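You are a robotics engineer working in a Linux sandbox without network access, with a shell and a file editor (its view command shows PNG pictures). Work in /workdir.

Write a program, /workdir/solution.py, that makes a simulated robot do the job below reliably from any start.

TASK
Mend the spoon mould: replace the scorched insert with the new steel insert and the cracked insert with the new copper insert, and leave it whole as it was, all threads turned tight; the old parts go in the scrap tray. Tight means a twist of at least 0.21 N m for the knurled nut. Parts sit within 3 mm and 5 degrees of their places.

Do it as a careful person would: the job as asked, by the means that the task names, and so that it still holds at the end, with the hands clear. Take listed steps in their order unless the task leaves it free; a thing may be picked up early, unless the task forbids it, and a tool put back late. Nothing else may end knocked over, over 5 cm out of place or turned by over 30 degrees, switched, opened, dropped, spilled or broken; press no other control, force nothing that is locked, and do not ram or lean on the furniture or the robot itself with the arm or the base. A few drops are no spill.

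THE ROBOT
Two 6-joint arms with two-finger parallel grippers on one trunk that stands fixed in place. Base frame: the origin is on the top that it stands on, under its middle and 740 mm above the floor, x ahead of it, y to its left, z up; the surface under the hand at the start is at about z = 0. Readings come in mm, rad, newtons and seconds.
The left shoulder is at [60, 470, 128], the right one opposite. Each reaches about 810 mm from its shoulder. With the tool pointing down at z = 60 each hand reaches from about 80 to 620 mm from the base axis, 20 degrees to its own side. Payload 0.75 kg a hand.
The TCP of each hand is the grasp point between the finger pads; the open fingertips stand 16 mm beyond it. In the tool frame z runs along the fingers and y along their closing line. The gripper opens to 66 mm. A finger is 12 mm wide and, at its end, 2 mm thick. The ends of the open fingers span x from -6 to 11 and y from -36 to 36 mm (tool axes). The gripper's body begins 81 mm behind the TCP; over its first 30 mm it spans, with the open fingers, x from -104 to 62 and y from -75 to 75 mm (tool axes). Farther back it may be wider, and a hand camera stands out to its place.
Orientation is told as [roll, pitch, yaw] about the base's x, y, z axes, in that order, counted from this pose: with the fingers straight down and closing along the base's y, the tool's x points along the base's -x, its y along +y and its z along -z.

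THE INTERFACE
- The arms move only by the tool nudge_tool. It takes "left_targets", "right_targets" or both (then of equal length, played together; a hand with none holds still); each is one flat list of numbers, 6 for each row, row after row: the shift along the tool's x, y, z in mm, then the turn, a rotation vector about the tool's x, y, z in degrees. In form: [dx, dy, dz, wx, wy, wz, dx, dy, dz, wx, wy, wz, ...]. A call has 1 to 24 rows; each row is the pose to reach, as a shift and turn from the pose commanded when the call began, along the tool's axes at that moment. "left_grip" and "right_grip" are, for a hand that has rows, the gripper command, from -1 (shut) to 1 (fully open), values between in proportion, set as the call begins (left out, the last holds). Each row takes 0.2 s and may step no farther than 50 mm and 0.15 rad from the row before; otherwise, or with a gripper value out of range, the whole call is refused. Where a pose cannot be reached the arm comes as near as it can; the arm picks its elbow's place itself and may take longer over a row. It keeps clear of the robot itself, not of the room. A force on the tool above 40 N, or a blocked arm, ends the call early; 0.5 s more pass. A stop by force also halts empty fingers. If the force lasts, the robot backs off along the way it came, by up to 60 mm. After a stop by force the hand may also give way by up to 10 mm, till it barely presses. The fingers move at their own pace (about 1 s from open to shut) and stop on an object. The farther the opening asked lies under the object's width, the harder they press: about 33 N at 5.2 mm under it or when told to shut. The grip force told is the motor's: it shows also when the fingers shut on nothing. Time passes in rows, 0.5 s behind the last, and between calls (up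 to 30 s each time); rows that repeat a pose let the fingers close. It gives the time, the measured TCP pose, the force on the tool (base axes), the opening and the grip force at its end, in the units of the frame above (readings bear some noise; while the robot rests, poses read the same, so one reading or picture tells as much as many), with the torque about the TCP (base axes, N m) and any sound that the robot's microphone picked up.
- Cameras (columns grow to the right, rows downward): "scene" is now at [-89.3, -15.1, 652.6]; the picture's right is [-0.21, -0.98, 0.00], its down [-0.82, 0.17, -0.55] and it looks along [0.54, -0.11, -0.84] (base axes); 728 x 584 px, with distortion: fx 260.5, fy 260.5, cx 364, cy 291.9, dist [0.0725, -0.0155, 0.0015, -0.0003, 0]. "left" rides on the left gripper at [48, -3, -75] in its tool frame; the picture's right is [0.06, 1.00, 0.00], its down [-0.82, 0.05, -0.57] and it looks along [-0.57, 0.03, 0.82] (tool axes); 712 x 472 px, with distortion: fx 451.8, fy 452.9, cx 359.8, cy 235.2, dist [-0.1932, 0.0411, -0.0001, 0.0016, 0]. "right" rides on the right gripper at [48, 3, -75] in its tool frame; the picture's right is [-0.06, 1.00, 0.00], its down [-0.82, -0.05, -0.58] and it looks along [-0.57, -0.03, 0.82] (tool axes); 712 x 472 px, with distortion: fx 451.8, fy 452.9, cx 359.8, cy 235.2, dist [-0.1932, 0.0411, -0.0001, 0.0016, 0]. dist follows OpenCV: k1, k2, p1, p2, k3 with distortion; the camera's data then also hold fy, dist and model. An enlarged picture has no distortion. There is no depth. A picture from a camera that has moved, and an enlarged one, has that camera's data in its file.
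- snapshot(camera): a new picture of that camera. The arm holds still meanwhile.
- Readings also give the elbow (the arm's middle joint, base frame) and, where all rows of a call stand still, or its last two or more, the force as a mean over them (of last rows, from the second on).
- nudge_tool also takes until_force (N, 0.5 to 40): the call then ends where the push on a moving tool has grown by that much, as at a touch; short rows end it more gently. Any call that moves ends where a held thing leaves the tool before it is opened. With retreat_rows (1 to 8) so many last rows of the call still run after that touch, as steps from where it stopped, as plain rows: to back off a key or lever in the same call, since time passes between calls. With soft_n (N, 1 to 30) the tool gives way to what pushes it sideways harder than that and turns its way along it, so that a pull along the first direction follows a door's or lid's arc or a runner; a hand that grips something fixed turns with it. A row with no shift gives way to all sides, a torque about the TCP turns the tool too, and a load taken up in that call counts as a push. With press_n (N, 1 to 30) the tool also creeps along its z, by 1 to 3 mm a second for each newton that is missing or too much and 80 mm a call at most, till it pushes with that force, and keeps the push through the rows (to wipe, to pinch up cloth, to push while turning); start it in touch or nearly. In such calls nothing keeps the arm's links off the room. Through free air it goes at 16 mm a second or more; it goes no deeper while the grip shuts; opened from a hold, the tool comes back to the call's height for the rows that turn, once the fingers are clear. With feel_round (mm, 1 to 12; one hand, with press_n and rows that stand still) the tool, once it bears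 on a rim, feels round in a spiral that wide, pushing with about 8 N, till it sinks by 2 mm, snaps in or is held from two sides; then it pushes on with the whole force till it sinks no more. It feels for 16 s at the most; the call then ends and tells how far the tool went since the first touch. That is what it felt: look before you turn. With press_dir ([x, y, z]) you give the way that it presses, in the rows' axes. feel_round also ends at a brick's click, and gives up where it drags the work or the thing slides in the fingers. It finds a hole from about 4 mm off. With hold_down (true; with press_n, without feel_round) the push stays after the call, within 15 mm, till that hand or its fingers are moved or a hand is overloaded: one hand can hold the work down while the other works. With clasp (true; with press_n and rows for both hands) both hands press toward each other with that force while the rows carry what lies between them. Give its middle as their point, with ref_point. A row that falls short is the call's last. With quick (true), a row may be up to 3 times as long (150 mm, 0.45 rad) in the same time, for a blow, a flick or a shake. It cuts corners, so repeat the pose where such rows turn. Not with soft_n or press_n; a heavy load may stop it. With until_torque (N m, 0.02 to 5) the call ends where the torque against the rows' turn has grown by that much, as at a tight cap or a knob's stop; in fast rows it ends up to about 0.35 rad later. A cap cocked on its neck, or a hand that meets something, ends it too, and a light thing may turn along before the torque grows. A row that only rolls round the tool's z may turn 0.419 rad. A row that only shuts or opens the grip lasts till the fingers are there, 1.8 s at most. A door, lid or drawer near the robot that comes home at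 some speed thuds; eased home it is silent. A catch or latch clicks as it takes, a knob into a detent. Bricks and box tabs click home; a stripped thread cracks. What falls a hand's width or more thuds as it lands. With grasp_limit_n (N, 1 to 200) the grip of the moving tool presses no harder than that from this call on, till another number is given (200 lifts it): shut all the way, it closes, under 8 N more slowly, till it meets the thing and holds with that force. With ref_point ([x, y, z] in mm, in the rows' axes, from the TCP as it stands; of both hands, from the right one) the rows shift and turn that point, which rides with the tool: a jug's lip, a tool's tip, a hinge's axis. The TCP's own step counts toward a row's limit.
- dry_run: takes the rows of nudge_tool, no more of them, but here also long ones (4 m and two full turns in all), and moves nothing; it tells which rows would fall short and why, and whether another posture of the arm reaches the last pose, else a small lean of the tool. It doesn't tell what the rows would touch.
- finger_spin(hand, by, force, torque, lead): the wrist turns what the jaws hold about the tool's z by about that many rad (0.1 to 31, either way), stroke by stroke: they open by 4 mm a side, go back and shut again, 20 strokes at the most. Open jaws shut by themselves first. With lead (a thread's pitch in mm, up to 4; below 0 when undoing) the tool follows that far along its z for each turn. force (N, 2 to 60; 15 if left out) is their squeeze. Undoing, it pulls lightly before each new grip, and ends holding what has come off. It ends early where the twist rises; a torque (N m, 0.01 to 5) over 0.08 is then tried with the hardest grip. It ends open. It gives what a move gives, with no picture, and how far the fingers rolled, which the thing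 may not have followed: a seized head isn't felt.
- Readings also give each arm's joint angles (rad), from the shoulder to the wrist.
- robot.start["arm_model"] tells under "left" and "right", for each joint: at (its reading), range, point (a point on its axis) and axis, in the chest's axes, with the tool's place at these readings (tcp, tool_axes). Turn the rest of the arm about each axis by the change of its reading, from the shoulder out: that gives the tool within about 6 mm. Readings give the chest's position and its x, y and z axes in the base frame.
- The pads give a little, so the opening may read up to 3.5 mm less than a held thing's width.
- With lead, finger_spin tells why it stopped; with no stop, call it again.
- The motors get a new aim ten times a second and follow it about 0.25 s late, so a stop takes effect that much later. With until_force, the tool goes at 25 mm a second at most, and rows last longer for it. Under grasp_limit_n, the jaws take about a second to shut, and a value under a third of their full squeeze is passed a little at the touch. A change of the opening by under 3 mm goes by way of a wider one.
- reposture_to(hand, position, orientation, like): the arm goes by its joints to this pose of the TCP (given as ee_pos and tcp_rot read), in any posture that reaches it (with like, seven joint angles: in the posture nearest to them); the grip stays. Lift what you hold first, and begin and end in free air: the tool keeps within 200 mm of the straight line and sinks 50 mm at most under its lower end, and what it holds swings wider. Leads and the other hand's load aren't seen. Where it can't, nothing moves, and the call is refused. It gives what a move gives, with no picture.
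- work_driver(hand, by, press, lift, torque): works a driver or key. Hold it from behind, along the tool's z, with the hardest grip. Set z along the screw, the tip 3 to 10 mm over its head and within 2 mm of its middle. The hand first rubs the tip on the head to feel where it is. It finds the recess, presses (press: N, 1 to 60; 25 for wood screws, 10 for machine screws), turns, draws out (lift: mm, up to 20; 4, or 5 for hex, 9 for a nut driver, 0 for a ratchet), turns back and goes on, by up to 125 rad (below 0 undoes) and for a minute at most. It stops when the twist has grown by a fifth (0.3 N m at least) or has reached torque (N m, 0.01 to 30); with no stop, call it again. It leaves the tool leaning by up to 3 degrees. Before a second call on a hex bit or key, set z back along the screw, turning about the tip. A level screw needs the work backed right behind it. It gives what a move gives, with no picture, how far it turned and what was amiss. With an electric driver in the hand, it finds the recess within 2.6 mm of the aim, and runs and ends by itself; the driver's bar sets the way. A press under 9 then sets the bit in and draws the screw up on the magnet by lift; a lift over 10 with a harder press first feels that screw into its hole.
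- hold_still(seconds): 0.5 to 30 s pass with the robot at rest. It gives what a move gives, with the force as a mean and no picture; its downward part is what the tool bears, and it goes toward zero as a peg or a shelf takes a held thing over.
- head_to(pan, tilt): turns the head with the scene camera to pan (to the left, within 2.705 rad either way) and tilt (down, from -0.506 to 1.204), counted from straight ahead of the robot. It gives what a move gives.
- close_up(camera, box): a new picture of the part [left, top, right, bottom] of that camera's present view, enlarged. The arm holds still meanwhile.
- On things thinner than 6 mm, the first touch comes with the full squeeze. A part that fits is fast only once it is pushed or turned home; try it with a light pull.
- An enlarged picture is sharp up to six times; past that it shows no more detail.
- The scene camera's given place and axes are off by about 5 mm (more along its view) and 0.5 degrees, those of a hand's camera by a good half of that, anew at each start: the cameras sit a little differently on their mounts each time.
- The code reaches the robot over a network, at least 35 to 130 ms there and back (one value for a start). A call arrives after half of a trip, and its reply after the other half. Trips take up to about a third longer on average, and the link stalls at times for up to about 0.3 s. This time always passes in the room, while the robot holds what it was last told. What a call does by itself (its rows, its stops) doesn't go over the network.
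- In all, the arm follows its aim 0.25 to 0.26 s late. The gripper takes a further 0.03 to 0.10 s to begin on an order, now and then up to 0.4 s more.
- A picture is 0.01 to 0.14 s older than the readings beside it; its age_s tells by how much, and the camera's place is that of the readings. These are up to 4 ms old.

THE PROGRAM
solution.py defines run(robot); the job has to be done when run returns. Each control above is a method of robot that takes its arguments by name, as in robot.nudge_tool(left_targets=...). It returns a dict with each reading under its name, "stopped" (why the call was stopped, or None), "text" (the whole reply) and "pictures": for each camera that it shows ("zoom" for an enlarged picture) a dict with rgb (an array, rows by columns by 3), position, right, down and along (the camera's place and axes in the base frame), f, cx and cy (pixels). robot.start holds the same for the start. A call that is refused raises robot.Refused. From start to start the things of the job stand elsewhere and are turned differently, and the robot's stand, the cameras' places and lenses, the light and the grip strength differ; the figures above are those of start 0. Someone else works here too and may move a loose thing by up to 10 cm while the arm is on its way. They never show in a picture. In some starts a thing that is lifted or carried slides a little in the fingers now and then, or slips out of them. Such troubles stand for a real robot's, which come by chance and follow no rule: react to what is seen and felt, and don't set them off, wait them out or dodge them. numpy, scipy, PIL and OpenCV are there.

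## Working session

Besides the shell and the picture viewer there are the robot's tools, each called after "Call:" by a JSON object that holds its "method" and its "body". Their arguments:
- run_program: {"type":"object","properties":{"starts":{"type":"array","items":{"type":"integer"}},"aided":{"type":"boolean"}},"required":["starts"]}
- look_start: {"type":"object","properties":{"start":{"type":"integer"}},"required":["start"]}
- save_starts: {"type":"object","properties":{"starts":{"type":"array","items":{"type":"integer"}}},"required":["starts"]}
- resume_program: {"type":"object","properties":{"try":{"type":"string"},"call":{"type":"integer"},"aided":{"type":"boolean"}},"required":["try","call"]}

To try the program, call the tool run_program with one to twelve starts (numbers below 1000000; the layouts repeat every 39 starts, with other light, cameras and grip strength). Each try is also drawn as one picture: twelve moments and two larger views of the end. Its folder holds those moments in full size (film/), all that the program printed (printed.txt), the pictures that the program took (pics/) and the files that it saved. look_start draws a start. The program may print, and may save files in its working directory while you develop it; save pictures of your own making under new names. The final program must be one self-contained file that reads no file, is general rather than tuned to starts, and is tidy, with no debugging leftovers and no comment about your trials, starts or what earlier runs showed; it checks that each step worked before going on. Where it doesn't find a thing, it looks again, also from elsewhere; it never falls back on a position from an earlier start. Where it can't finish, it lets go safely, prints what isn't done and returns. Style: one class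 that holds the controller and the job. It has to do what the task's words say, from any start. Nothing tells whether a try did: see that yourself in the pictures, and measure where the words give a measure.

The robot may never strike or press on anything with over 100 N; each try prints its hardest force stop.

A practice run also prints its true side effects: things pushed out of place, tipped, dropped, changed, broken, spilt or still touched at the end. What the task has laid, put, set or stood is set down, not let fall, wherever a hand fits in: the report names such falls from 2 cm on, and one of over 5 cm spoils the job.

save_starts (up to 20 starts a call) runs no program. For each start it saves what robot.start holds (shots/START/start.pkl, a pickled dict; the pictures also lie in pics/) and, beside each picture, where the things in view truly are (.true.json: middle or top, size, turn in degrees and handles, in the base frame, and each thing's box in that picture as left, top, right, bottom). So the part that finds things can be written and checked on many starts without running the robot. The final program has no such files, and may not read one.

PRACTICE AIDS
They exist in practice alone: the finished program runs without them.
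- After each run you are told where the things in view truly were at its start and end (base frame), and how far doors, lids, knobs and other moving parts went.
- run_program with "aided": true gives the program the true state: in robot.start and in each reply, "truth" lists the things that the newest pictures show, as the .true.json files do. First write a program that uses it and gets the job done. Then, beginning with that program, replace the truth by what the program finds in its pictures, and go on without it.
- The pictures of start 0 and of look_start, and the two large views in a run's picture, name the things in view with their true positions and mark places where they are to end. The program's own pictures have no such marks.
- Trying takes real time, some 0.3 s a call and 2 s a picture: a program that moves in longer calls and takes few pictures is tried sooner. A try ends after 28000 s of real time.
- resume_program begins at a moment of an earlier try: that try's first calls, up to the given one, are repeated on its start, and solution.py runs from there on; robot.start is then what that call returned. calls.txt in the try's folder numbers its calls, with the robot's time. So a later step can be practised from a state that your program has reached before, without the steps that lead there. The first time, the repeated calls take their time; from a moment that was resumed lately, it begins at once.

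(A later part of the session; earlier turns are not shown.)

View /workdir/runs/001_start0/pics/001_zoom.png

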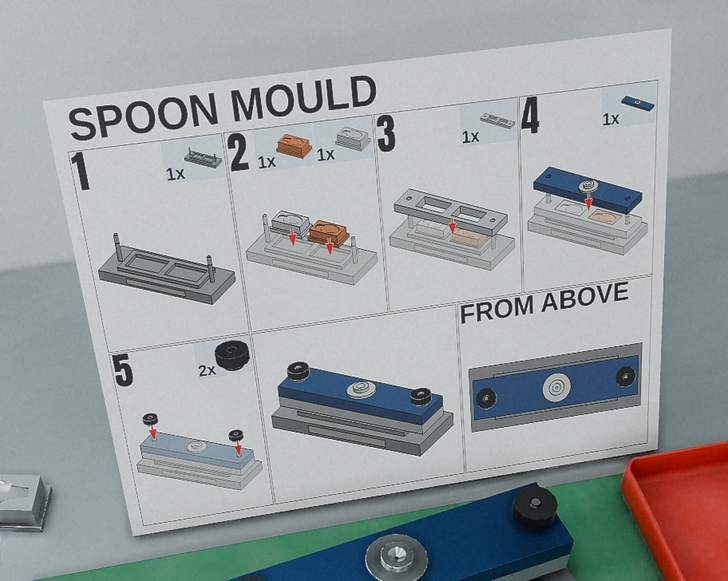

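View /workdir/runs/001_start0/pics/006_zoom.png

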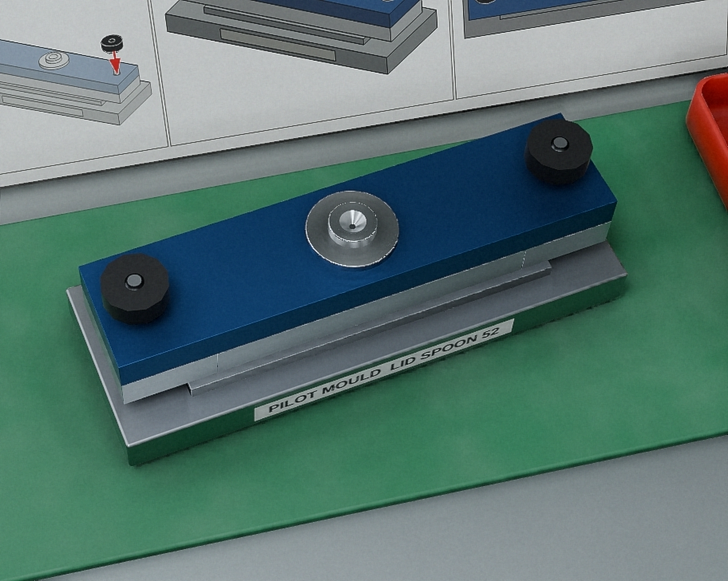

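View /workdir/runs/001_start0/pics/007_zoom.png

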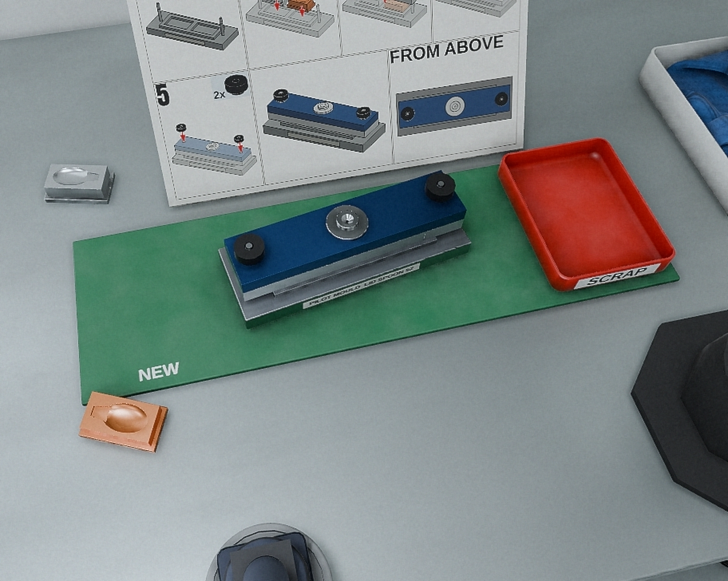

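View /workdir/runs/001_start0/film.png

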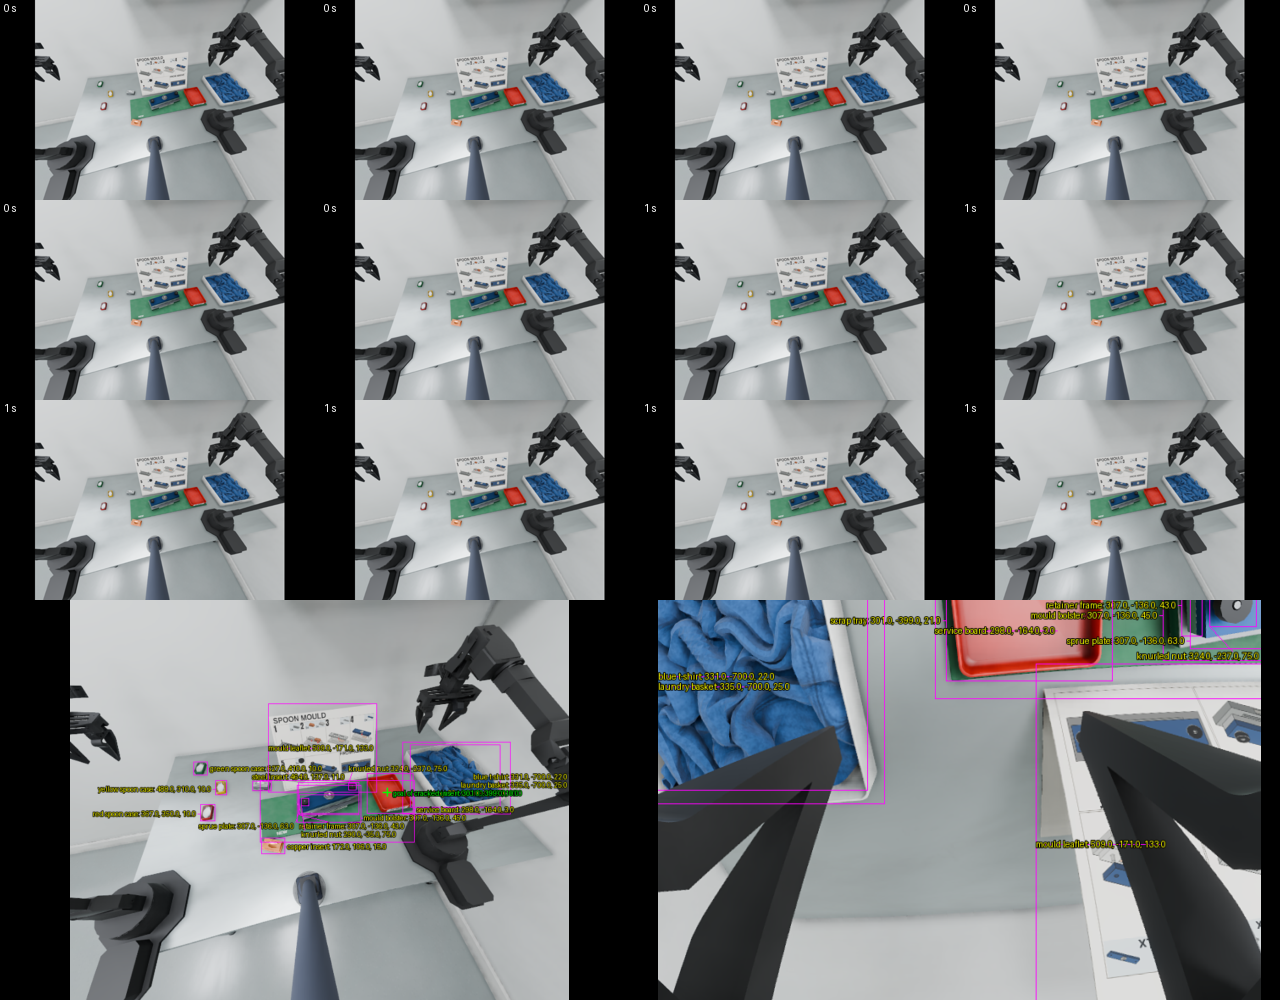

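```bash
cd /workdir; python3 - <<'EOF'
from PIL import Image
ims=[Image.open(f'runs/001_start0/pics/00{i}_zoom.png') for i in (2,3,4,5)]
W=Image.new('RGB',(1456,1140))
for i,im in enumerate(ims): W.paste(im,((i%2)*728,(i//2)*570))
W.save('dev/leaf.png')
import json
for s in range(20):
    t=json.load(open(f'shots/{s}/pics/000_scene.true.json'))['things']
    print(s)
    for x in t:
        print('   ',x['name'],x.get('centre',x.get('top')),x.get('size'),x.get('yaw'),x.get('tilt'))
EOF
```

```text
0
    mould bolster [307.0, -136.0, 45.0] [250.0, 90.0, 79.0] -80.0 0
    steel insert [464.0, 137.0, 11.0] [72.0, 42.0, 23.0] 76.0 0
    copper insert [172.0, 106.0, 15.0] [72.0, 42.0, 23.0] -114.0 6
    retainer frame [307.0, -136.0, 43.0] [240.0, 56.0, 16.0] -80.0 0
    sprue plate [307.0, -136.0, 63.0] [240.0, 56.0, 25.0] -80.0 0
    knurled nut [290.0, -35.0, 75.0] [30.0, 30.0, 17.0] -80.0 0
    knurled nut [324.0, -237.0, 75.0] [30.0, 30.0, 17.0] -80.0 0
    mould scrap [301.0, -399.0, 10.0] [124.0, 164.0] -89.0 None
    scrap tray [301.0, -399.0, 21.0] [130.0, 170.0, 30.0] -89.0 0
    red spoon case [367.0, 350.0, 10.0] [62.0, 36.0, 19.0] 178.0 0
    yellow spoon case [488.0, 310.0, 10.0] [62.0, 36.0, 19.0] -174.0 0
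    green spoon case [627.0, 410.0, 10.0] [62.0, 36.0, 19.0] 172.0 0
    blue t-shirt [331.0, -700.0, 22.0] None None None
    laundry basket [335.0, -700.0, 25.0] [265.0, 330.0, 50.0] -90.0 0
    mould leaflet [509.0, -171.0, 133.0] [420.0, 193.0, 265.0] -90.0 0
    service board [298.0, -164.0, 3.0] [620.0, 190.0, 6.0] -89.0 0
1
    mould bolster [294.0, -140.0, 45.0] [250.0, 90.0, 79.0] -99.0 0
    steel insert [214.0, 147.0, 17.0] [72.0, 42.0, 23.0] 175.0 9
    copper insert [255.0, 50.0, 17.0] [72.0, 42.0, 23.0] -130.0 0
    retainer frame [294.0, -140.0, 43.0] [240.0, 56.0, 16.0] -99.0 0
    sprue plate [294.0, -140.0, 63.0] [240.0, 56.0, 25.0] -99.0 0
    knurled nut [311.0, -40.0, 75.0] [30.0, 30.0, 17.0] -99.0 0
    knurled nut [278.0, -241.0, 75.0] [30.0, 30.0, 17.0] -99.0 0
    mould scrap [289.0, -359.0, 10.0] [124.0, 164.0] -93.0 None
    scrap tray [289.0, -359.0, 21.0] [130.0, 170.0, 30.0] -93.0 0
    red spoon case [367.0, 350.0, 10.0] [62.0, 36.0, 19.0] 178.0 0
    mould leaflet [544.0, -265.0, 133.0] [420.0, 193.0, 265.0] -86.0 0
    yellow spoon case [488.0, 310.0, 10.0] [62.0, 36.0, 19.0] -174.0 0
    green spoon case [627.0, 410.0, 10.0] [62.0, 36.0, 19.0] 172.0 0
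    service board [301.0, -124.0, 3.0] [620.0, 190.0, 6.0] -93.0 0
    blue t-shirt [331.0, -700.0, 22.0] None None None
    laundry basket [335.0, -700.0, 25.0] [265.0, 330.0, 50.0] -90.0 0
2
    mould bolster [284.0, -46.0, 45.0] [250.0, 90.0, 79.0] -89.0 0
    steel insert [132.0, 20.0, 11.0] [72.0, 42.0, 23.0] -67.0 0
    copper insert [317.0, 275.0, 15.0] [72.0, 42.0, 23.0] -147.0 6
    retainer frame [284.0, -46.0, 43.0] [240.0, 56.0, 16.0] -89.0 0
    sprue plate [284.0, -46.0, 63.0] [240.0, 56.0, 25.0] -89.0 0
    knurled nut [283.0, 56.0, 75.0] [30.0, 30.0, 17.0] -89.0 0
    knurled nut [286.0, -148.0, 75.0] [30.0, 30.0, 17.0] -89.0 0
    mould scrap [299.0, -301.0, 10.0] [124.0, 164.0] -86.0 None
    service board [281.0, -66.0, 3.0] [620.0, 190.0, 6.0] -86.0 0
    blue t-shirt [331.0, -651.0, 22.0] None None None
    laundry basket [335.0, -650.0, 25.0] [265.0, 330.0, 50.0] -90.0 0
    scrap tray [299.0, -301.0, 21.0] [130.0, 170.0, 30.0] -86.0 0
    mould leaflet [556.0, -152.0, 133.0] [420.0, 193.0, 265.0] -86.0 0
    yellow spoon case [488.0, 360.0, 10.0] [62.0, 36.0, 19.0] -174.0 0
    red spoon case [367.0, 400.0, 10.0] [62.0, 36.0, 19.0] 178.0 0
3
    mould bolster [317.0, -106.0, 45.0] [250.0, 90.0, 79.0] -81.0 0
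    steel insert [194.0, -172.0, 16.0] [72.0, 42.0, 23.0] 176.0 7
    copper insert [300.0, 142.0, 17.0] [72.0, 42.0, 23.0] 50.0 0
    retainer frame [317.0, -106.0, 43.0] [240.0, 56.0, 16.0] -81.0 0
    sprue plate [317.0, -106.0, 63.0] [240.0, 56.0, 25.0] -81.0 0
    knurled nut [302.0, -5.0, 75.0] [30.0, 30.0, 17.0] -81.0 0
    knurled nut [332.0, -207.0, 75.0] [30.0, 30.0, 17.0] -81.0 0
    mould scrap [324.0, -349.0, 10.0] [124.0, 164.0] 16.0 None
    scrap tray [324.0, -349.0, 21.0] [130.0, 170.0, 30.0] 16.0 0
    red spoon case [367.0, 350.0, 10.0] [62.0, 36.0, 19.0] 178.0 0
    mould leaflet [544.0, -249.0, 133.0] [420.0, 193.0, 265.0] -90.0 0
    service board [306.0, -158.0, 3.0] [620.0, 190.0, 6.0] -91.0 0
    yellow spoon case [488.0, 310.0, 10.0] [62.0, 36.0, 19.0] -174.0 0
4
    mould bolster [308.0, -42.0, 45.0] [250.0, 90.0, 79.0] -97.0 0
    steel insert [346.0, 193.0, 17.0] [72.0, 42.0, 23.0] -174.0 0
    copper insert [148.0, -83.0, 15.0] [72.0, 42.0, 23.0] -23.0 5
    retainer frame [308.0, -42.0, 43.0] [240.0, 56.0, 16.0] -97.0 0
    sprue plate [308.0, -42.0, 63.0] [240.0, 56.0, 25.0] -97.0 0
    knurled nut [320.0, 59.0, 75.0] [30.0, 30.0, 17.0] -97.0 0
    knurled nut [295.0, -144.0, 75.0] [30.0, 30.0, 17.0] -97.0 0
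    mould scrap [249.0, -326.0, 10.0] [124.0, 164.0] -97.0 None
    service board [278.0, -92.0, 3.0] [620.0, 190.0, 6.0] -97.0 0
    blue t-shirt [331.0, -651.0, 22.0] None None None
    laundry basket [335.0, -650.0, 25.0] [265.0, 330.0, 50.0] -90.0 0
    scrap tray [249.0, -326.0, 21.0] [130.0, 170.0, 30.0] -97.0 0
    mould leaflet [546.0, -217.0, 133.0] [420.0, 193.0, 265.0] -94.0 0
    red spoon case [367.0, 400.0, 10.0] [62.0, 36.0, 19.0] 178.0 0
    yellow spoon case [488.0, 360.0, 10.0] [62.0, 36.0, 19.0] -174.0 0
5
    mould bolster [300.0, -137.0, 45.0] [250.0, 90.0, 79.0] -85.0 0
    steel insert [266.0, 207.0, 16.0] [72.0, 42.0, 23.0] -116.0 6
    copper insert [387.0, 72.0, 17.0] [72.0, 42.0, 23.0] -168.0 8
    retainer frame [300.0, -137.0, 43.0] [240.0, 56.0, 16.0] -85.0 0
    sprue plate [300.0, -137.0, 63.0] [240.0, 56.0, 25.0] -85.0 0
    knurled nut [292.0, -35.0, 75.0] [30.0, 30.0, 17.0] -85.0 0
    knurled nut [308.0, -238.0, 75.0] [30.0, 30.0, 17.0] -85.0 0
    mould scrap [294.0, -356.0, 10.0] [124.0, 164.0] -89.0 None
    scrap tray [294.0, -356.0, 21.0] [130.0, 170.0, 30.0] -89.0 0
    red spoon case [367.0, 350.0, 10.0] [62.0, 36.0, 19.0] 178.0 0
    yellow spoon case [488.0, 310.0, 10.0] [62.0, 36.0, 19.0] -174.0 0
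    blue t-shirt [331.0, -701.0, 22.0] None None None
    green spoon case [627.0, 410.0, 10.0] [62.0, 36.0, 19.0] 172.0 0
    laundry basket [335.0, -700.0, 25.0] [265.0, 330.0, 50.0] -90.0 0
6
    mould bolster [267.0, -149.0, 45.0] [250.0, 90.0, 79.0] -90.0 0
    steel insert [295.0, 53.0, 17.0] [72.0, 42.0, 23.0] 159.0 0
    copper insert [344.0, 149.0, 17.0] [72.0, 42.0, 23.0] 114.0 0
    retainer frame [267.0, -149.0, 43.0] [240.0, 56.0, 16.0] -90.0 0
    sprue plate [267.0, -149.0, 63.0] [240.0, 56.0, 25.0] -90.0 0
    knurled nut [267.0, -47.0, 75.0] [30.0, 30.0, 17.0] -90.0 0
    knurled nut [268.0, -251.0, 75.0] [30.0, 30.0, 17.0] -90.0 0
    mould scrap [306.0, -376.0, 10.0] [124.0, 164.0] -89.0 None
    scrap tray [306.0, -376.0, 21.0] [130.0, 170.0, 30.0] -89.0 0
    red spoon case [367.0, 350.0, 10.0] [62.0, 36.0, 19.0] 178.0 0
    mould leaflet [550.0, -245.0, 133.0] [420.0, 193.0, 265.0] -82.0 0
    yellow spoon case [488.0, 310.0, 10.0] [62.0, 36.0, 19.0] -174.0 0
    green spoon case [627.0, 410.0, 10.0] [62.0, 36.0, 19.0] 172.0 0
    blue t-shirt [331.0, -700.0, 22.0] None None None
    laundry basket [335.0, -700.0, 25.0] [265.0, 330.0, 50.0] -90.0 0
    service board [303.0, -141.0, 3.0] [620.0, 190.0, 6.0] -89.0 0
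7
    mould bolster [254.0, -105.0, 45.0] [250.0, 90.0, 79.0] -98.0 0
    steel insert [385.0, 19.0, 17.0] [72.0, 42.0, 23.0] -18.0 0
    copper insert [368.0, -64.0, 17.0] [72.0, 42.0, 23.0] 93.0 0
    retainer frame [254.0, -105.0, 43.0] [240.0, 56.0, 16.0] -98.0 0
    sprue plate [254.0, -105.0, 63.0] [240.0, 56.0, 25.0] -98.0 0
    knurled nut [268.0, -3.0, 75.0] [30.0, 30.0, 17.0] -98.0 0
    knurled nut [241.0, -206.0, 75.0] [30.0, 30.0, 17.0] -98.0 0
    mould scrap [261.0, -362.0, 10.0] [124.0, 164.0] -97.0 None
    red spoon case [367.0, 400.0, 10.0] [62.0, 36.0, 19.0] 178.0 0
    yellow spoon case [488.0, 360.0, 10.0] [62.0, 36.0, 19.0] -174.0 0
    scrap tray [261.0, -362.0, 21.0] [130.0, 170.0, 30.0] -97.0 0
    blue t-shirt [331.0, -651.0, 22.0] None None None
    laundry basket [335.0, -650.0, 25.0] [265.0, 330.0, 50.0] -90.0 0
    green spoon case [627.0, 460.0, 10.0] [62.0, 36.0, 19.0] 172.0 0
    service board [288.0, -129.0, 3.0] [620.0, 190.0, 6.0] -97.0 0
8
    mould bolster [309.0, -76.0, 45.0] [250.0, 90.0, 79.0] -77.0 0
    steel insert [292.0, 218.0, 15.0] [72.0, 42.0, 23.0] 68.0 6
    copper insert [162.0, -60.0, 11.0] [72.0, 42.0, 23.0] -4.0 0
    retainer frame [309.0, -76.0, 43.0] [240.0, 56.0, 16.0] -77.0 0
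    sprue plate [309.0, -76.0, 63.0] [240.0, 56.0, 25.0] -77.0 0
    knurled nut [286.0, 24.0, 75.0] [30.0, 30.0, 17.0] -77.0 0
    knurled nut [331.0, -175.0, 75.0] [30.0, 30.0, 17.0] -77.0 0
    mould scrap [324.0, -315.0, 10.0] [124.0, 164.0] 69.0 None
    service board [307.0, -114.0, 3.0] [620.0, 190.0, 6.0] -89.0 0
    scrap tray [324.0, -315.0, 21.0] [130.0, 170.0, 30.0] 69.0 0
    mould leaflet [555.0, -128.0, 133.0] [420.0, 193.0, 265.0] -89.0 0
    red spoon case [367.0, 350.0, 10.0] [62.0, 36.0, 19.0] 178.0 0
    yellow spoon case [488.0, 310.0, 10.0] [62.0, 36.0, 19.0] -174.0 0
9
    mould bolster [292.0, -84.0, 45.0] [250.0, 90.0, 79.0] -100.0 0
    steel insert [197.0, 169.0, 15.0] [72.0, 42.0, 23.0] -120.0 12
    copper insert [400.0, 169.0, 17.0] [72.0, 42.0, 23.0] 154.0 0
    retainer frame [292.0, -84.0, 43.0] [240.0, 56.0, 16.0] -100.0 0
    sprue plate [292.0, -84.0, 63.0] [240.0, 56.0, 25.0] -100.0 0
    knurled nut [310.0, 17.0, 75.0] [30.0, 30.0, 17.0] -100.0 0
    knurled nut [274.0, -184.0, 75.0] [30.0, 30.0, 17.0] -100.0 0
    mould scrap [293.0, -373.0, 10.0] [124.0, 164.0] -91.0 None
    scrap tray [293.0, -373.0, 21.0] [130.0, 170.0, 30.0] -91.0 0
    red spoon case [367.0, 350.0, 10.0] [62.0, 36.0, 19.0] 178.0 0
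    yellow spoon case [488.0, 310.0, 10.0] [62.0, 36.0, 19.0] -174.0 0
    mould leaflet [534.0, -176.0, 133.0] [420.0, 193.0, 265.0] -86.0 0
    green spoon case [627.0, 410.0, 10.0] [62.0, 36.0, 19.0] 172.0 0
    service board [299.0, -138.0, 3.0] [620.0, 190.0, 6.0] -91.0 0
    blue t-shirt [331.0, -701.0, 22.0] None None None
    laundry basket [335.0, -700.0, 25.0] [265.0, 330.0, 50.0] -90.0 0
10
    mould bolster [315.0, -163.0, 45.0] [250.0, 90.0, 79.0] -96.0 0
    steel insert [211.0, -89.0, 17.0] [72.0, 42.0, 23.0] 110.0 10
    copper insert [317.0, 37.0, 17.0] [72.0, 42.0, 23.0] 143.0 0
    retainer frame [315.0, -163.0, 43.0] [240.0, 56.0, 16.0] -96.0 0
    sprue plate [315.0, -163.0, 63.0] [240.0, 56.0, 25.0] -96.0 0
    knurled nut [325.0, -62.0, 75.0] [30.0, 30.0, 17.0] -96.0 0
    knurled nut [306.0, -265.0, 75.0] [30.0, 30.0, 17.0] -96.0 0
    mould scrap [279.0, -408.0, 10.0] [124.0, 164.0] -95.0 None
    scrap tray [279.0, -408.0, 21.0] [130.0, 170.0, 30.0] -95.0 0
    red spoon case [367.0, 350.0, 10.0] [62.0, 36.0, 19.0] 178.0 0
    yellow spoon case [488.0, 310.0, 10.0] [62.0, 36.0, 19.0] -174.0 0
    green spoon case [627.0, 410.0, 10.0] [62.0, 36.0, 19.0] 172.0 0
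    service board [301.0, -174.0, 3.0] [620.0, 190.0, 6.0] -95.0 0
    blue t-shirt [331.0, -700.0, 22.0] None None None
    laundry basket [335.0, -700.0, 25.0] [265.0, 330.0, 50.0] -90.0 0
    mould leaflet [542.0, -67.0, 133.0] [420.0, 193.0, 265.0] -90.0 0
11
    mould bolster [305.0, -133.0, 45.0] [250.0, 90.0, 79.0] -100.0 0
    steel insert [222.0, 111.0, 17.0] [72.0, 42.0, 23.0] 24.0 0
    copper insert [198.0, 9.0, 16.0] [72.0, 42.0, 23.0] 145.0 7
    retainer frame [305.0, -133.0, 43.0] [240.0, 56.0, 16.0] -100.0 0
    sprue plate [305.0, -133.0, 63.0] [240.0, 56.0, 25.0] -100.0 0
    knurled nut [322.0, -33.0, 75.0] [30.0, 30.0, 17.0] -100.0 0
    knurled nut [287.0, -234.0, 75.0] [30.0, 30.0, 17.0] -100.0 0
    mould scrap [283.0, -351.0, 10.0] [124.0, 164.0] -93.0 None
    red spoon case [367.0, 350.0, 10.0] [62.0, 36.0, 19.0] 178.0 0
    yellow spoon case [488.0, 310.0, 10.0] [62.0, 36.0, 19.0] -174.0 0
    green spoon case [627.0, 410.0, 10.0] [62.0, 36.0, 19.0] 172.0 0
    scrap tray [283.0, -351.0, 21.0] [130.0, 170.0, 30.0] -93.0 0
    mould leaflet [540.0, -216.0, 133.0] [420.0, 193.0, 265.0] -93.0 0
    blue t-shirt [331.0, -700.0, 22.0] None None None
    laundry basket [335.0, -700.0, 25.0] [265.0, 330.0, 50.0] -90.0 0
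12
    mould bolster [300.0, -60.0, 45.0] [250.0, 90.0, 79.0] -92.0 0
    steel insert [223.0, 126.0, 16.0] [72.0, 42.0, 23.0] -175.0 7
    copper insert [349.0, 147.0, 17.0] [72.0, 42.0, 23.0] -173.0 0
    retainer frame [300.0, -60.0, 43.0] [240.0, 56.0, 16.0] -92.0 0
    sprue plate [300.0, -60.0, 63.0] [240.0, 56.0, 25.0] -92.0 0
    knurled nut [304.0, 42.0, 75.0] [30.0, 30.0, 17.0] -92.0 0
    knurled nut [296.0, -162.0, 75.0] [30.0, 30.0, 17.0] -92.0 0
    mould scrap [283.0, -336.0, 10.0] [124.0, 164.0] -96.0 None
    service board [308.0, -103.0, 3.0] [620.0, 190.0, 6.0] -96.0 0
    scrap tray [283.0, -336.0, 21.0] [130.0, 170.0, 30.0] -96.0 0
    mould leaflet [553.0, -171.0, 133.0] [420.0, 193.0, 265.0] -90.0 0
    yellow spoon case [488.0, 310.0, 10.0] [62.0, 36.0, 19.0] -174.0 0
    red spoon case [367.0, 350.0, 10.0] [62.0, 36.0, 19.0] 178.0 0
13
    mould bolster [296.0, -105.0, 45.0] [250.0, 90.0, 79.0] -96.0 0
    steel insert [217.0, 154.0, 17.0] [72.0, 42.0, 23.0] 104.0 12
    copper insert [396.0, 104.0, 17.0] [72.0, 42.0, 23.0] 58.0 0
    retainer frame [296.0, -105.0, 43.0] [240.0, 56.0, 16.0] -96.0 0
    sprue plate [296.0, -105.0, 63.0] [240.0, 56.0, 25.0] -96.0 0
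    knurled nut [306.0, -3.0, 75.0] [30.0, 30.0, 17.0] -96.0 0
    knurled nut [285.0, -206.0, 75.0] [30.0, 30.0, 17.0] -96.0 0
    mould scrap [304.0, -354.0, 10.0] [124.0, 164.0] -91.0 None
    scrap tray [304.0, -354.0, 21.0] [130.0, 170.0, 30.0] -91.0 0
    red spoon case [367.0, 350.0, 10.0] [62.0, 36.0, 19.0] 178.0 0
    yellow spoon case [488.0, 310.0, 10.0] [62.0, 36.0, 19.0] -174.0 0
    service board [309.0, -119.0, 3.0] [620.0, 190.0, 6.0] -91.0 0
    blue t-shirt [331.0, -700.0, 22.0] None None None
    laundry basket [335.0, -700.0, 25.0] [265.0, 330.0, 50.0] -90.0 0
    mould leaflet [555.0, -109.0, 133.0] [420.0, 193.0, 265.0] -88.0 0
    green spoon case [627.0, 410.0, 10.0] [62.0, 36.0, 19.0] 172.0 0
14
    mould bolster [318.0, -108.0, 45.0] [250.0, 90.0, 79.0] -87.0 0
    steel insert [195.0, -28.0, 16.0] [72.0, 42.0, 23.0] 162.0 6
    copper insert [183.0, 108.0, 15.0] [72.0, 42.0, 23.0] 149.0 6
    retainer frame [318.0, -108.0, 43.0] [240.0, 56.0, 16.0] -87.0 0
    sprue plate [318.0, -108.0, 63.0] [240.0, 56.0, 25.0] -87.0 0
    knurled nut [314.0, -6.0, 75.0] [30.0, 30.0, 17.0] -87.0 0
    knurled nut [323.0, -210.0, 75.0] [30.0, 30.0, 17.0] -87.0 0
    mould scrap [326.0, -392.0, 10.0] [124.0, 164.0] -87.0 None
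    service board [314.0, -157.0, 3.0] [620.0, 190.0, 6.0] -87.0 0
    scrap tray [326.0, -392.0, 21.0] [130.0, 170.0, 30.0] -87.0 0
    mould leaflet [552.0, -117.0, 133.0] [420.0, 193.0, 265.0] -88.0 0
    red spoon case [367.0, 350.0, 10.0] [62.0, 36.0, 19.0] 178.0 0
    yellow spoon case [488.0, 310.0, 10.0] [62.0, 36.0, 19.0] -174.0 0
15
    mould bolster [324.0, -131.0, 45.0] [250.0, 90.0, 79.0] -96.0 0
    steel insert [298.0, 160.0, 16.0] [72.0, 42.0, 23.0] -117.0 7
    copper insert [393.0, 118.0, 17.0] [72.0, 42.0, 23.0] -20.0 0
    retainer frame [324.0, -130.0, 43.0] [240.0, 56.0, 16.0] -96.0 0
    sprue plate [324.0, -130.0, 63.0] [240.0, 56.0, 25.0] -96.0 0
    knurled nut [335.0, -29.0, 75.0] [30.0, 30.0, 17.0] -96.0 0
    knurled nut [314.0, -232.0, 75.0] [30.0, 30.0, 17.0] -96.0 0
    mould scrap [302.0, -398.0, 10.0] [124.0, 164.0] -91.0 None
    scrap tray [302.0, -398.0, 21.0] [130.0, 170.0, 30.0] -91.0 0
    red spoon case [367.0, 350.0, 10.0] [62.0, 36.0, 19.0] 178.0 0
    service board [307.0, -163.0, 3.0] [620.0, 190.0, 6.0] -91.0 0
    yellow spoon case [488.0, 310.0, 10.0] [62.0, 36.0, 19.0] -174.0 0
    mould leaflet [558.0, -199.0, 133.0] [420.0, 193.0, 265.0] -89.0 0
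    green spoon case [627.0, 410.0, 10.0] [62.0, 36.0, 19.0] 172.0 0
16
    mould bolster [286.0, -79.0, 45.0] [250.0, 90.0, 79.0] -91.0 0
    steel insert [124.0, -15.0, 11.0] [72.0, 42.0, 23.0] -31.0 0
    copper insert [347.0, 135.0, 17.0] [72.0, 42.0, 23.0] 77.0 0
    retainer frame [286.0, -79.0, 43.0] [240.0, 56.0, 16.0] -91.0 0
    sprue plate [286.0, -79.0, 63.0] [240.0, 56.0, 25.0] -91.0 0
    knurled nut [289.0, 23.0, 75.0] [30.0, 30.0, 17.0] -91.0 0
    knurled nut [283.0, -181.0, 75.0] [30.0, 30.0, 17.0] -91.0 0
    mould scrap [319.0, -359.0, 10.0] [124.0, 164.0] -86.0 None
    scrap tray [319.0, -359.0, 21.0] [130.0, 170.0, 30.0] -86.0 0
    service board [301.0, -125.0, 3.0] [620.0, 190.0, 6.0] -86.0 0
    mould leaflet [557.0, -183.0, 133.0] [420.0, 193.0, 265.0] -90.0 0
    yellow spoon case [488.0, 310.0, 10.0] [62.0, 36.0, 19.0] -174.0 0
    red spoon case [367.0, 350.0, 10.0] [62.0, 36.0, 19.0] 178.0 0
17
    mould bolster [264.0, -51.0, 45.0] [250.0, 90.0, 79.0] -75.0 0
    steel insert [279.0, 121.0, 17.0] [72.0, 42.0, 23.0] -171.0 0
    copper insert [373.0, 216.0, 16.0] [72.0, 42.0, 23.0] 138.0 6
    retainer frame [264.0, -51.0, 43.0] [240.0, 56.0, 16.0] -75.0 0
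    sprue plate [264.0, -51.0, 63.0] [240.0, 56.0, 25.0] -75.0 0
    knurled nut [237.0, 47.0, 75.0] [30.0, 30.0, 17.0] -75.0 0
    knurled nut [291.0, -150.0, 75.0] [30.0, 30.0, 17.0] -75.0 0
    mould scrap [273.0, -302.0, 10.0] [124.0, 164.0] -89.0 None
    service board [268.0, -67.0, 3.0] [620.0, 190.0, 6.0] -89.0 0
    mould leaflet [492.0, -79.0, 133.0] [420.0, 193.0, 265.0] -88.0 0
    blue t-shirt [331.0, -651.0, 22.0] None None None
    laundry basket [335.0, -650.0, 25.0] [265.0, 330.0, 50.0] -90.0 0
    scrap tray [273.0, -302.0, 21.0] [130.0, 170.0, 30.0] -89.0 0
    red spoon case [367.0, 400.0, 10.0] [62.0, 36.0, 19.0] 178.0 0
    yellow spoon case [488.0, 360.0, 10.0] [62.0, 36.0, 19.0] -174.0 0
18
    mould bolster [294.0, -78.0, 45.0] [250.0, 90.0, 79.0] -99.0 0
    steel insert [128.0, 65.0, 11.0] [72.0, 42.0, 23.0] -153.0 0
    copper insert [329.0, 216.0, 17.0] [72.0, 42.0, 23.0] 178.0 0
    retainer frame [294.0, -78.0, 43.0] [240.0, 56.0, 16.0] -99.0 0
    sprue plate [294.0, -78.0, 63.0] [240.0, 56.0, 25.0] -99.0 0
    knurled nut [309.0, 23.0, 75.0] [30.0, 30.0, 17.0] -99.0 0
    knurled nut [278.0, -179.0, 75.0] [30.0, 30.0, 17.0] -99.0 0
    mould scrap [273.0, -299.0, 10.0] [124.0, 164.0] -92.0 None
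    service board [282.0, -65.0, 3.0] [620.0, 190.0, 6.0] -92.0 0
    blue t-shirt [331.0, -651.0, 22.0] None None None
    laundry basket [335.0, -650.0, 25.0] [265.0, 330.0, 50.0] -90.0 0
    scrap tray [273.0, -299.0, 21.0] [130.0, 170.0, 30.0] -92.0 0
    mould leaflet [555.0, -146.0, 133.0] [420.0, 193.0, 265.0] -80.0 0
    yellow spoon case [488.0, 360.0, 10.0] [62.0, 36.0, 19.0] -174.0 0
    red spoon case [367.0, 400.0, 10.0] [62.0, 36.0, 19.0] 178.0 0
19
    mould bolster [306.0, -72.0, 45.0] [250.0, 90.0, 79.0] -97.0 0
    steel insert [128.0, -156.0, 11.0] [72.0, 42.0, 23.0] -6.0 0
    copper insert [408.0, 150.0, 17.0] [72.0, 42.0, 23.0] -147.0 8
    retainer frame [306.0, -72.0, 43.0] [240.0, 56.0, 16.0] -97.0 0
    sprue plate [306.0, -72.0, 63.0] [240.0, 56.0, 25.0] -97.0 0
    knurled nut [319.0, 29.0, 75.0] [30.0, 30.0, 17.0] -97.0 0
    knurled nut [292.0, -173.0, 75.0] [30.0, 30.0, 17.0] -97.0 0
    mould scrap [304.0, -348.0, 10.0] [124.0, 164.0] -90.0 None
    service board [306.0, -113.0, 3.0] [620.0, 190.0, 6.0] -90.0 0
    scrap tray [304.0, -348.0, 21.0] [130.0, 170.0, 30.0] -90.0 0
    mould leaflet [537.0, -144.0, 133.0] [420.0, 193.0, 265.0] -86.0 0
    red spoon case [367.0, 350.0, 10.0] [62.0, 36.0, 19.0] 178.0 0
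    yellow spoon case [488.0, 310.0, 10.0] [62.0, 36.0, 19.0] -174.0 0
```

View /workdir/dev/leaf.png

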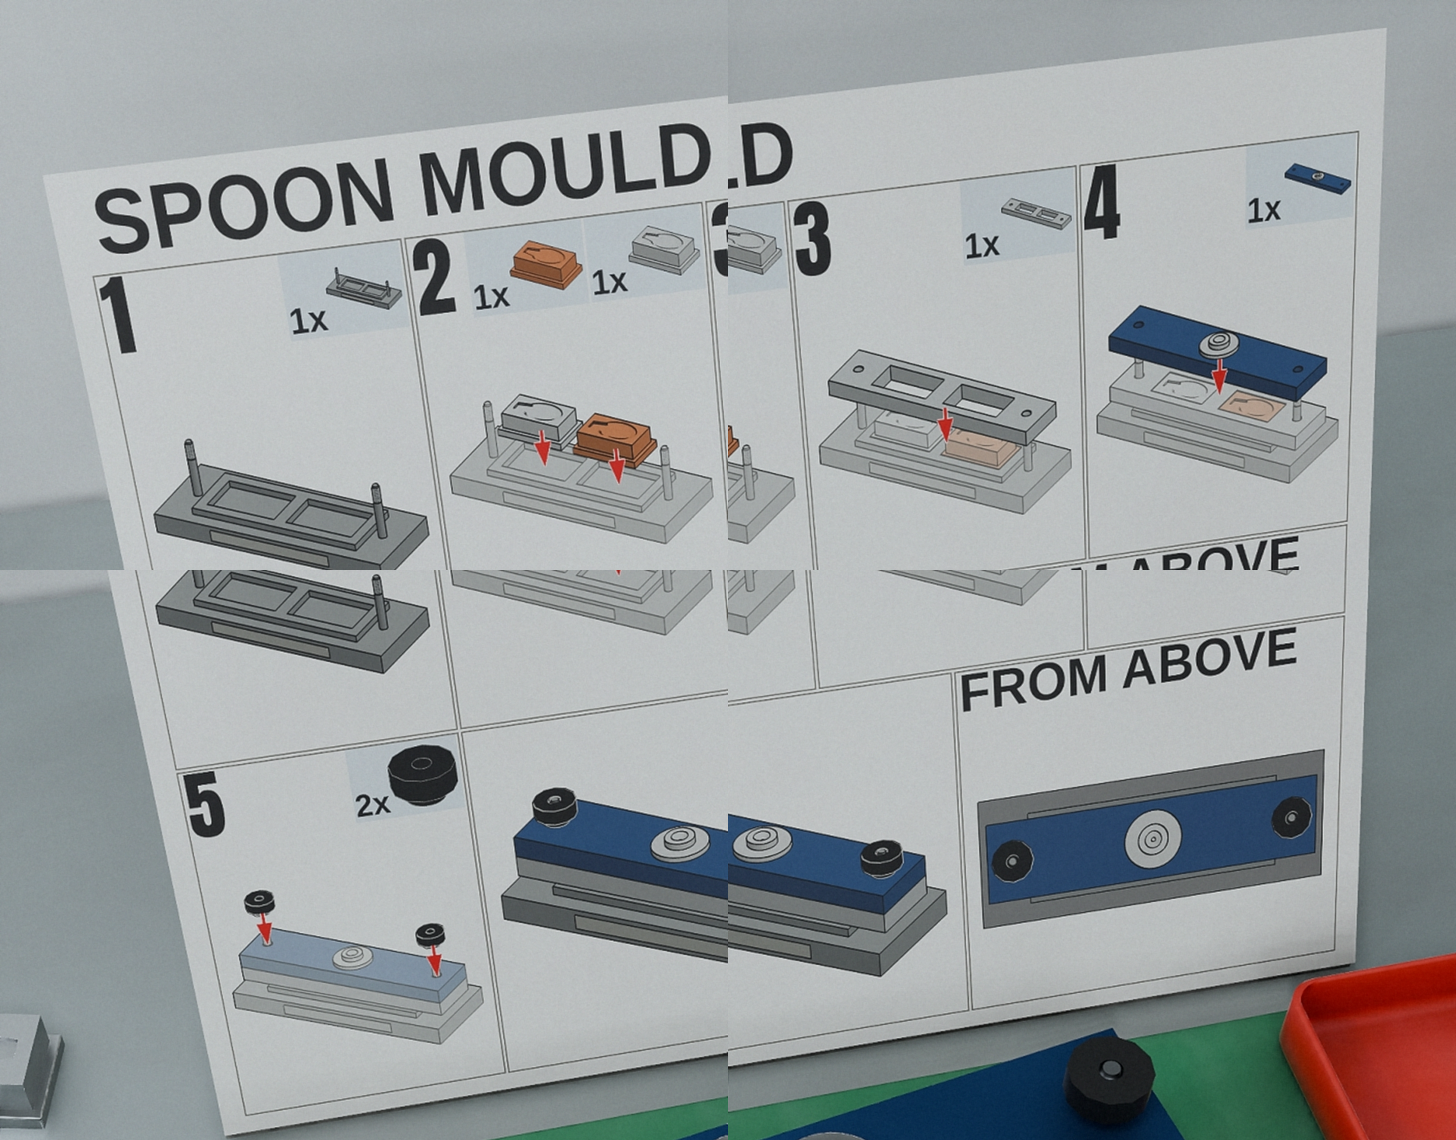

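```bash
cd /workdir; python3 - <<'EOF'
from PIL import Image
import pickle
W=Image.new('RGB',(4*480,4*330))
for i,s in enumerate(range(1,17)):
    d=pickle.load(open(f'shots/{s}/start.pkl','rb'))
    im=Image.fromarray(d['pictures']['scene']['rgb']).crop((140,130,620,460))
    W.paste(im,((i%4)*480,(i//4)*330))
W.save('dev/ov.png')
for s in range(20):
    d=pickle.load(open(f'shots/{s}/start.pkl','rb'))
    p=d['pictures']['scene']
    print(s,d['left_ee_pos'],d['right_ee_pos'],d['chest position'],d['head pan, tilt'],p['position'],p['f'],p['rgb'].shape,d['pictures']['left']['f'],d['pictures']['left']['rgb'].shape, d['arm_model']['left']['point'][1])
print(d['pictures']['scene'].keys())
EOF
```

```text
0 [396.6, 470.0, 299.8] [338.0, -456.9, 304.0] [0.1, 0.0, 128.1] [-0.209, 0.99] [-89.3 -15.1 652.6] 260.5 (584, 728, 3) 451.8 (472, 712, 3) [60.0, 470.0, 0.0]
1 [396.7, 469.6, 281.5] [311.9, -353.7, 285.0] [0.1, 0.1, 128.0] [-0.363, 0.991] [-92.6 -25.7 652.4] 318.9 (584, 728, 3) 451.8 (472, 712, 3) [60.0, 470.0, 0.0]
2 [351.7, 45.4, 238.9] [396.2, -470.7, 225.9] [-0.1, -0.2, 127.9] [0.045, 1.108] [-96.    2.9 644.4] 317.3 (584, 728, 3) 451.8 (472, 712, 3) [60.0, 470.0, 0.0]
3 [300.2, 470.5, 318.5] [285.2, -305.7, 323.2] [-0.2, -0.0, 128.1] [-0.211, 1.037] [-92.4 -14.5 649.2] 333.7 (584, 728, 3) 451.8 (472, 712, 3) [60.0, 470.0, 0.0]
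4 [288.2, 34.0, 238.8] [395.8, -470.4, 232.7] [-0.1, -0.0, 128.1] [-0.148, 1.014] [-90.2 -10.5 650.8] 350.7 (584, 728, 3) 451.8 (472, 712, 3) [60.0, 470.0, 0.0]
5 [397.3, 470.8, 292.0] [337.9, -468.1, 297.4] [-0.2, -0.2, 128.0] [-0.14, 0.817] [-78.6 -11.5 665.9] 286.6 (584, 728, 3) 451.8 (472, 712, 3) [60.0, 470.0, 0.0]
6 [396.9, 470.6, 295.7] [383.9, -439.1, 300.2] [0.2, 0.1, 128.1] [-0.138, 1.035] [-91.4  -9.6 649.3] 303.9 (584, 728, 3) 451.8 (472, 712, 3) [60.0, 470.0, 0.0]
7 [396.1, 470.0, 204.6] [396.0, -469.8, 204.8] [-0.1, 0.2, 128.0] [-0.391, 1.059] [-95.3 -26.7 643.3] 345.4 (584, 728, 3) 451.8 (472, 712, 3) [60.0, 470.0, 0.0]
8 [288.5, 34.2, 239.1] [271.1, -228.0, 336.4] [0.3, 0.2, 128.0] [-0.082, 1.059] [-92.5  -5.6 647.7] 302.2 (584, 728, 3) 451.8 (472, 712, 3) [60.0, 470.0, 0.0]
9 [396.6, 469.6, 263.3] [393.8, -407.5, 268.6] [-0.2, 0.0, 128.1] [-0.094, 1.201] [-102.7   -5.4  638.2] 324.9 (584, 728, 3) 451.8 (472, 712, 3) [60.0, 470.0, 0.0]
10 [396.7, 469.3, 290.6] [337.3, -402.8, 295.6] [0.0, 0.0, 128.1] [-0.611, 1.052] [-104.2  -39.1  648.1] 303.3 (584, 728, 3) 451.8 (472, 712, 3) [60.0, 470.0, 0.0]
11 [395.3, 469.9, 204.4] [292.7, -430.3, 348.2] [-0.0, -0.1, 128.1] [-0.185, 1.019] [-90.9 -13.  650.5] 353.2 (584, 728, 3) 451.8 (472, 712, 3) [60.0, 470.0, 0.0]
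12 [349.2, 61.6, 239.5] [298.4, -191.0, 281.4] [-0.1, 0.1, 128.1] [-0.169, 1.042] [-92.2 -11.7 648.9] 286.1 (584, 728, 3) 451.8 (472, 712, 3) [60.0, 470.0, 0.0]
13 [300.1, 469.7, 310.3] [341.0, -404.9, 313.7] [-0.0, -0.0, 128.0] [-0.295, 1.147] [-101.4  -17.9  642.1] 325.6 (584, 728, 3) 451.8 (472, 712, 3) [60.0, 470.0, 0.0]
14 [289.5, 22.5, 239.6] [314.3, -276.9, 313.7] [-0.1, 0.1, 128.1] [-0.091, 1.014] [-89.6  -6.4 650.8] 292.8 (584, 728, 3) 451.8 (472, 712, 3) [60.0, 470.0, 0.0]
15 [396.9, 470.8, 270.5] [296.9, -335.1, 273.2] [0.1, -0.1, 127.9] [-0.232, 1.114] [-97.9 -14.6 644.2] 357.6 (584, 728, 3) 451.8 (472, 712, 3) [60.0, 470.0, 0.0]
16 [349.4, 61.9, 239.5] [330.0, -257.6, 242.1] [0.0, 0.1, 128.2] [-0.436, 1.136] [-103.8  -26.2  642.7] 290.9 (584, 728, 3) 451.8 (472, 712, 3) [60.0, 470.0, 0.0]
17 [288.5, 32.2, 240.0] [396.0, -469.6, 237.8] [-0.0, -0.1, 128.1] [-0.01, 0.949] [-85.3  -0.8 655.5] 335.7 (584, 728, 3) 451.8 (472, 712, 3) [60.0, 470.0, 0.0]
18 [349.7, 57.3, 239.2] [396.1, -470.4, 232.7] [0.0, -0.1, 127.9] [-0.061, 0.977] [-87.1  -4.4 653.5] 349.6 (584, 728, 3) 451.8 (472, 712, 3) [60.0, 470.0, 0.0]
19 [288.5, 30.8, 239.6] [311.9, -279.4, 324.6] [0.0, -0.1, 128.1] [-0.302, 0.941] [-88.1 -22.5 656.1] 343.4 (584, 728, 3) 451.8 (472, 712, 3) [60.0, 470.0, 0.0]
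dict_keys(['position', 'right', 'down', 'along', 'f', 'cx', 'cy', 'fy', 'dist', 'model', 'age_s', 'rgb'])
```

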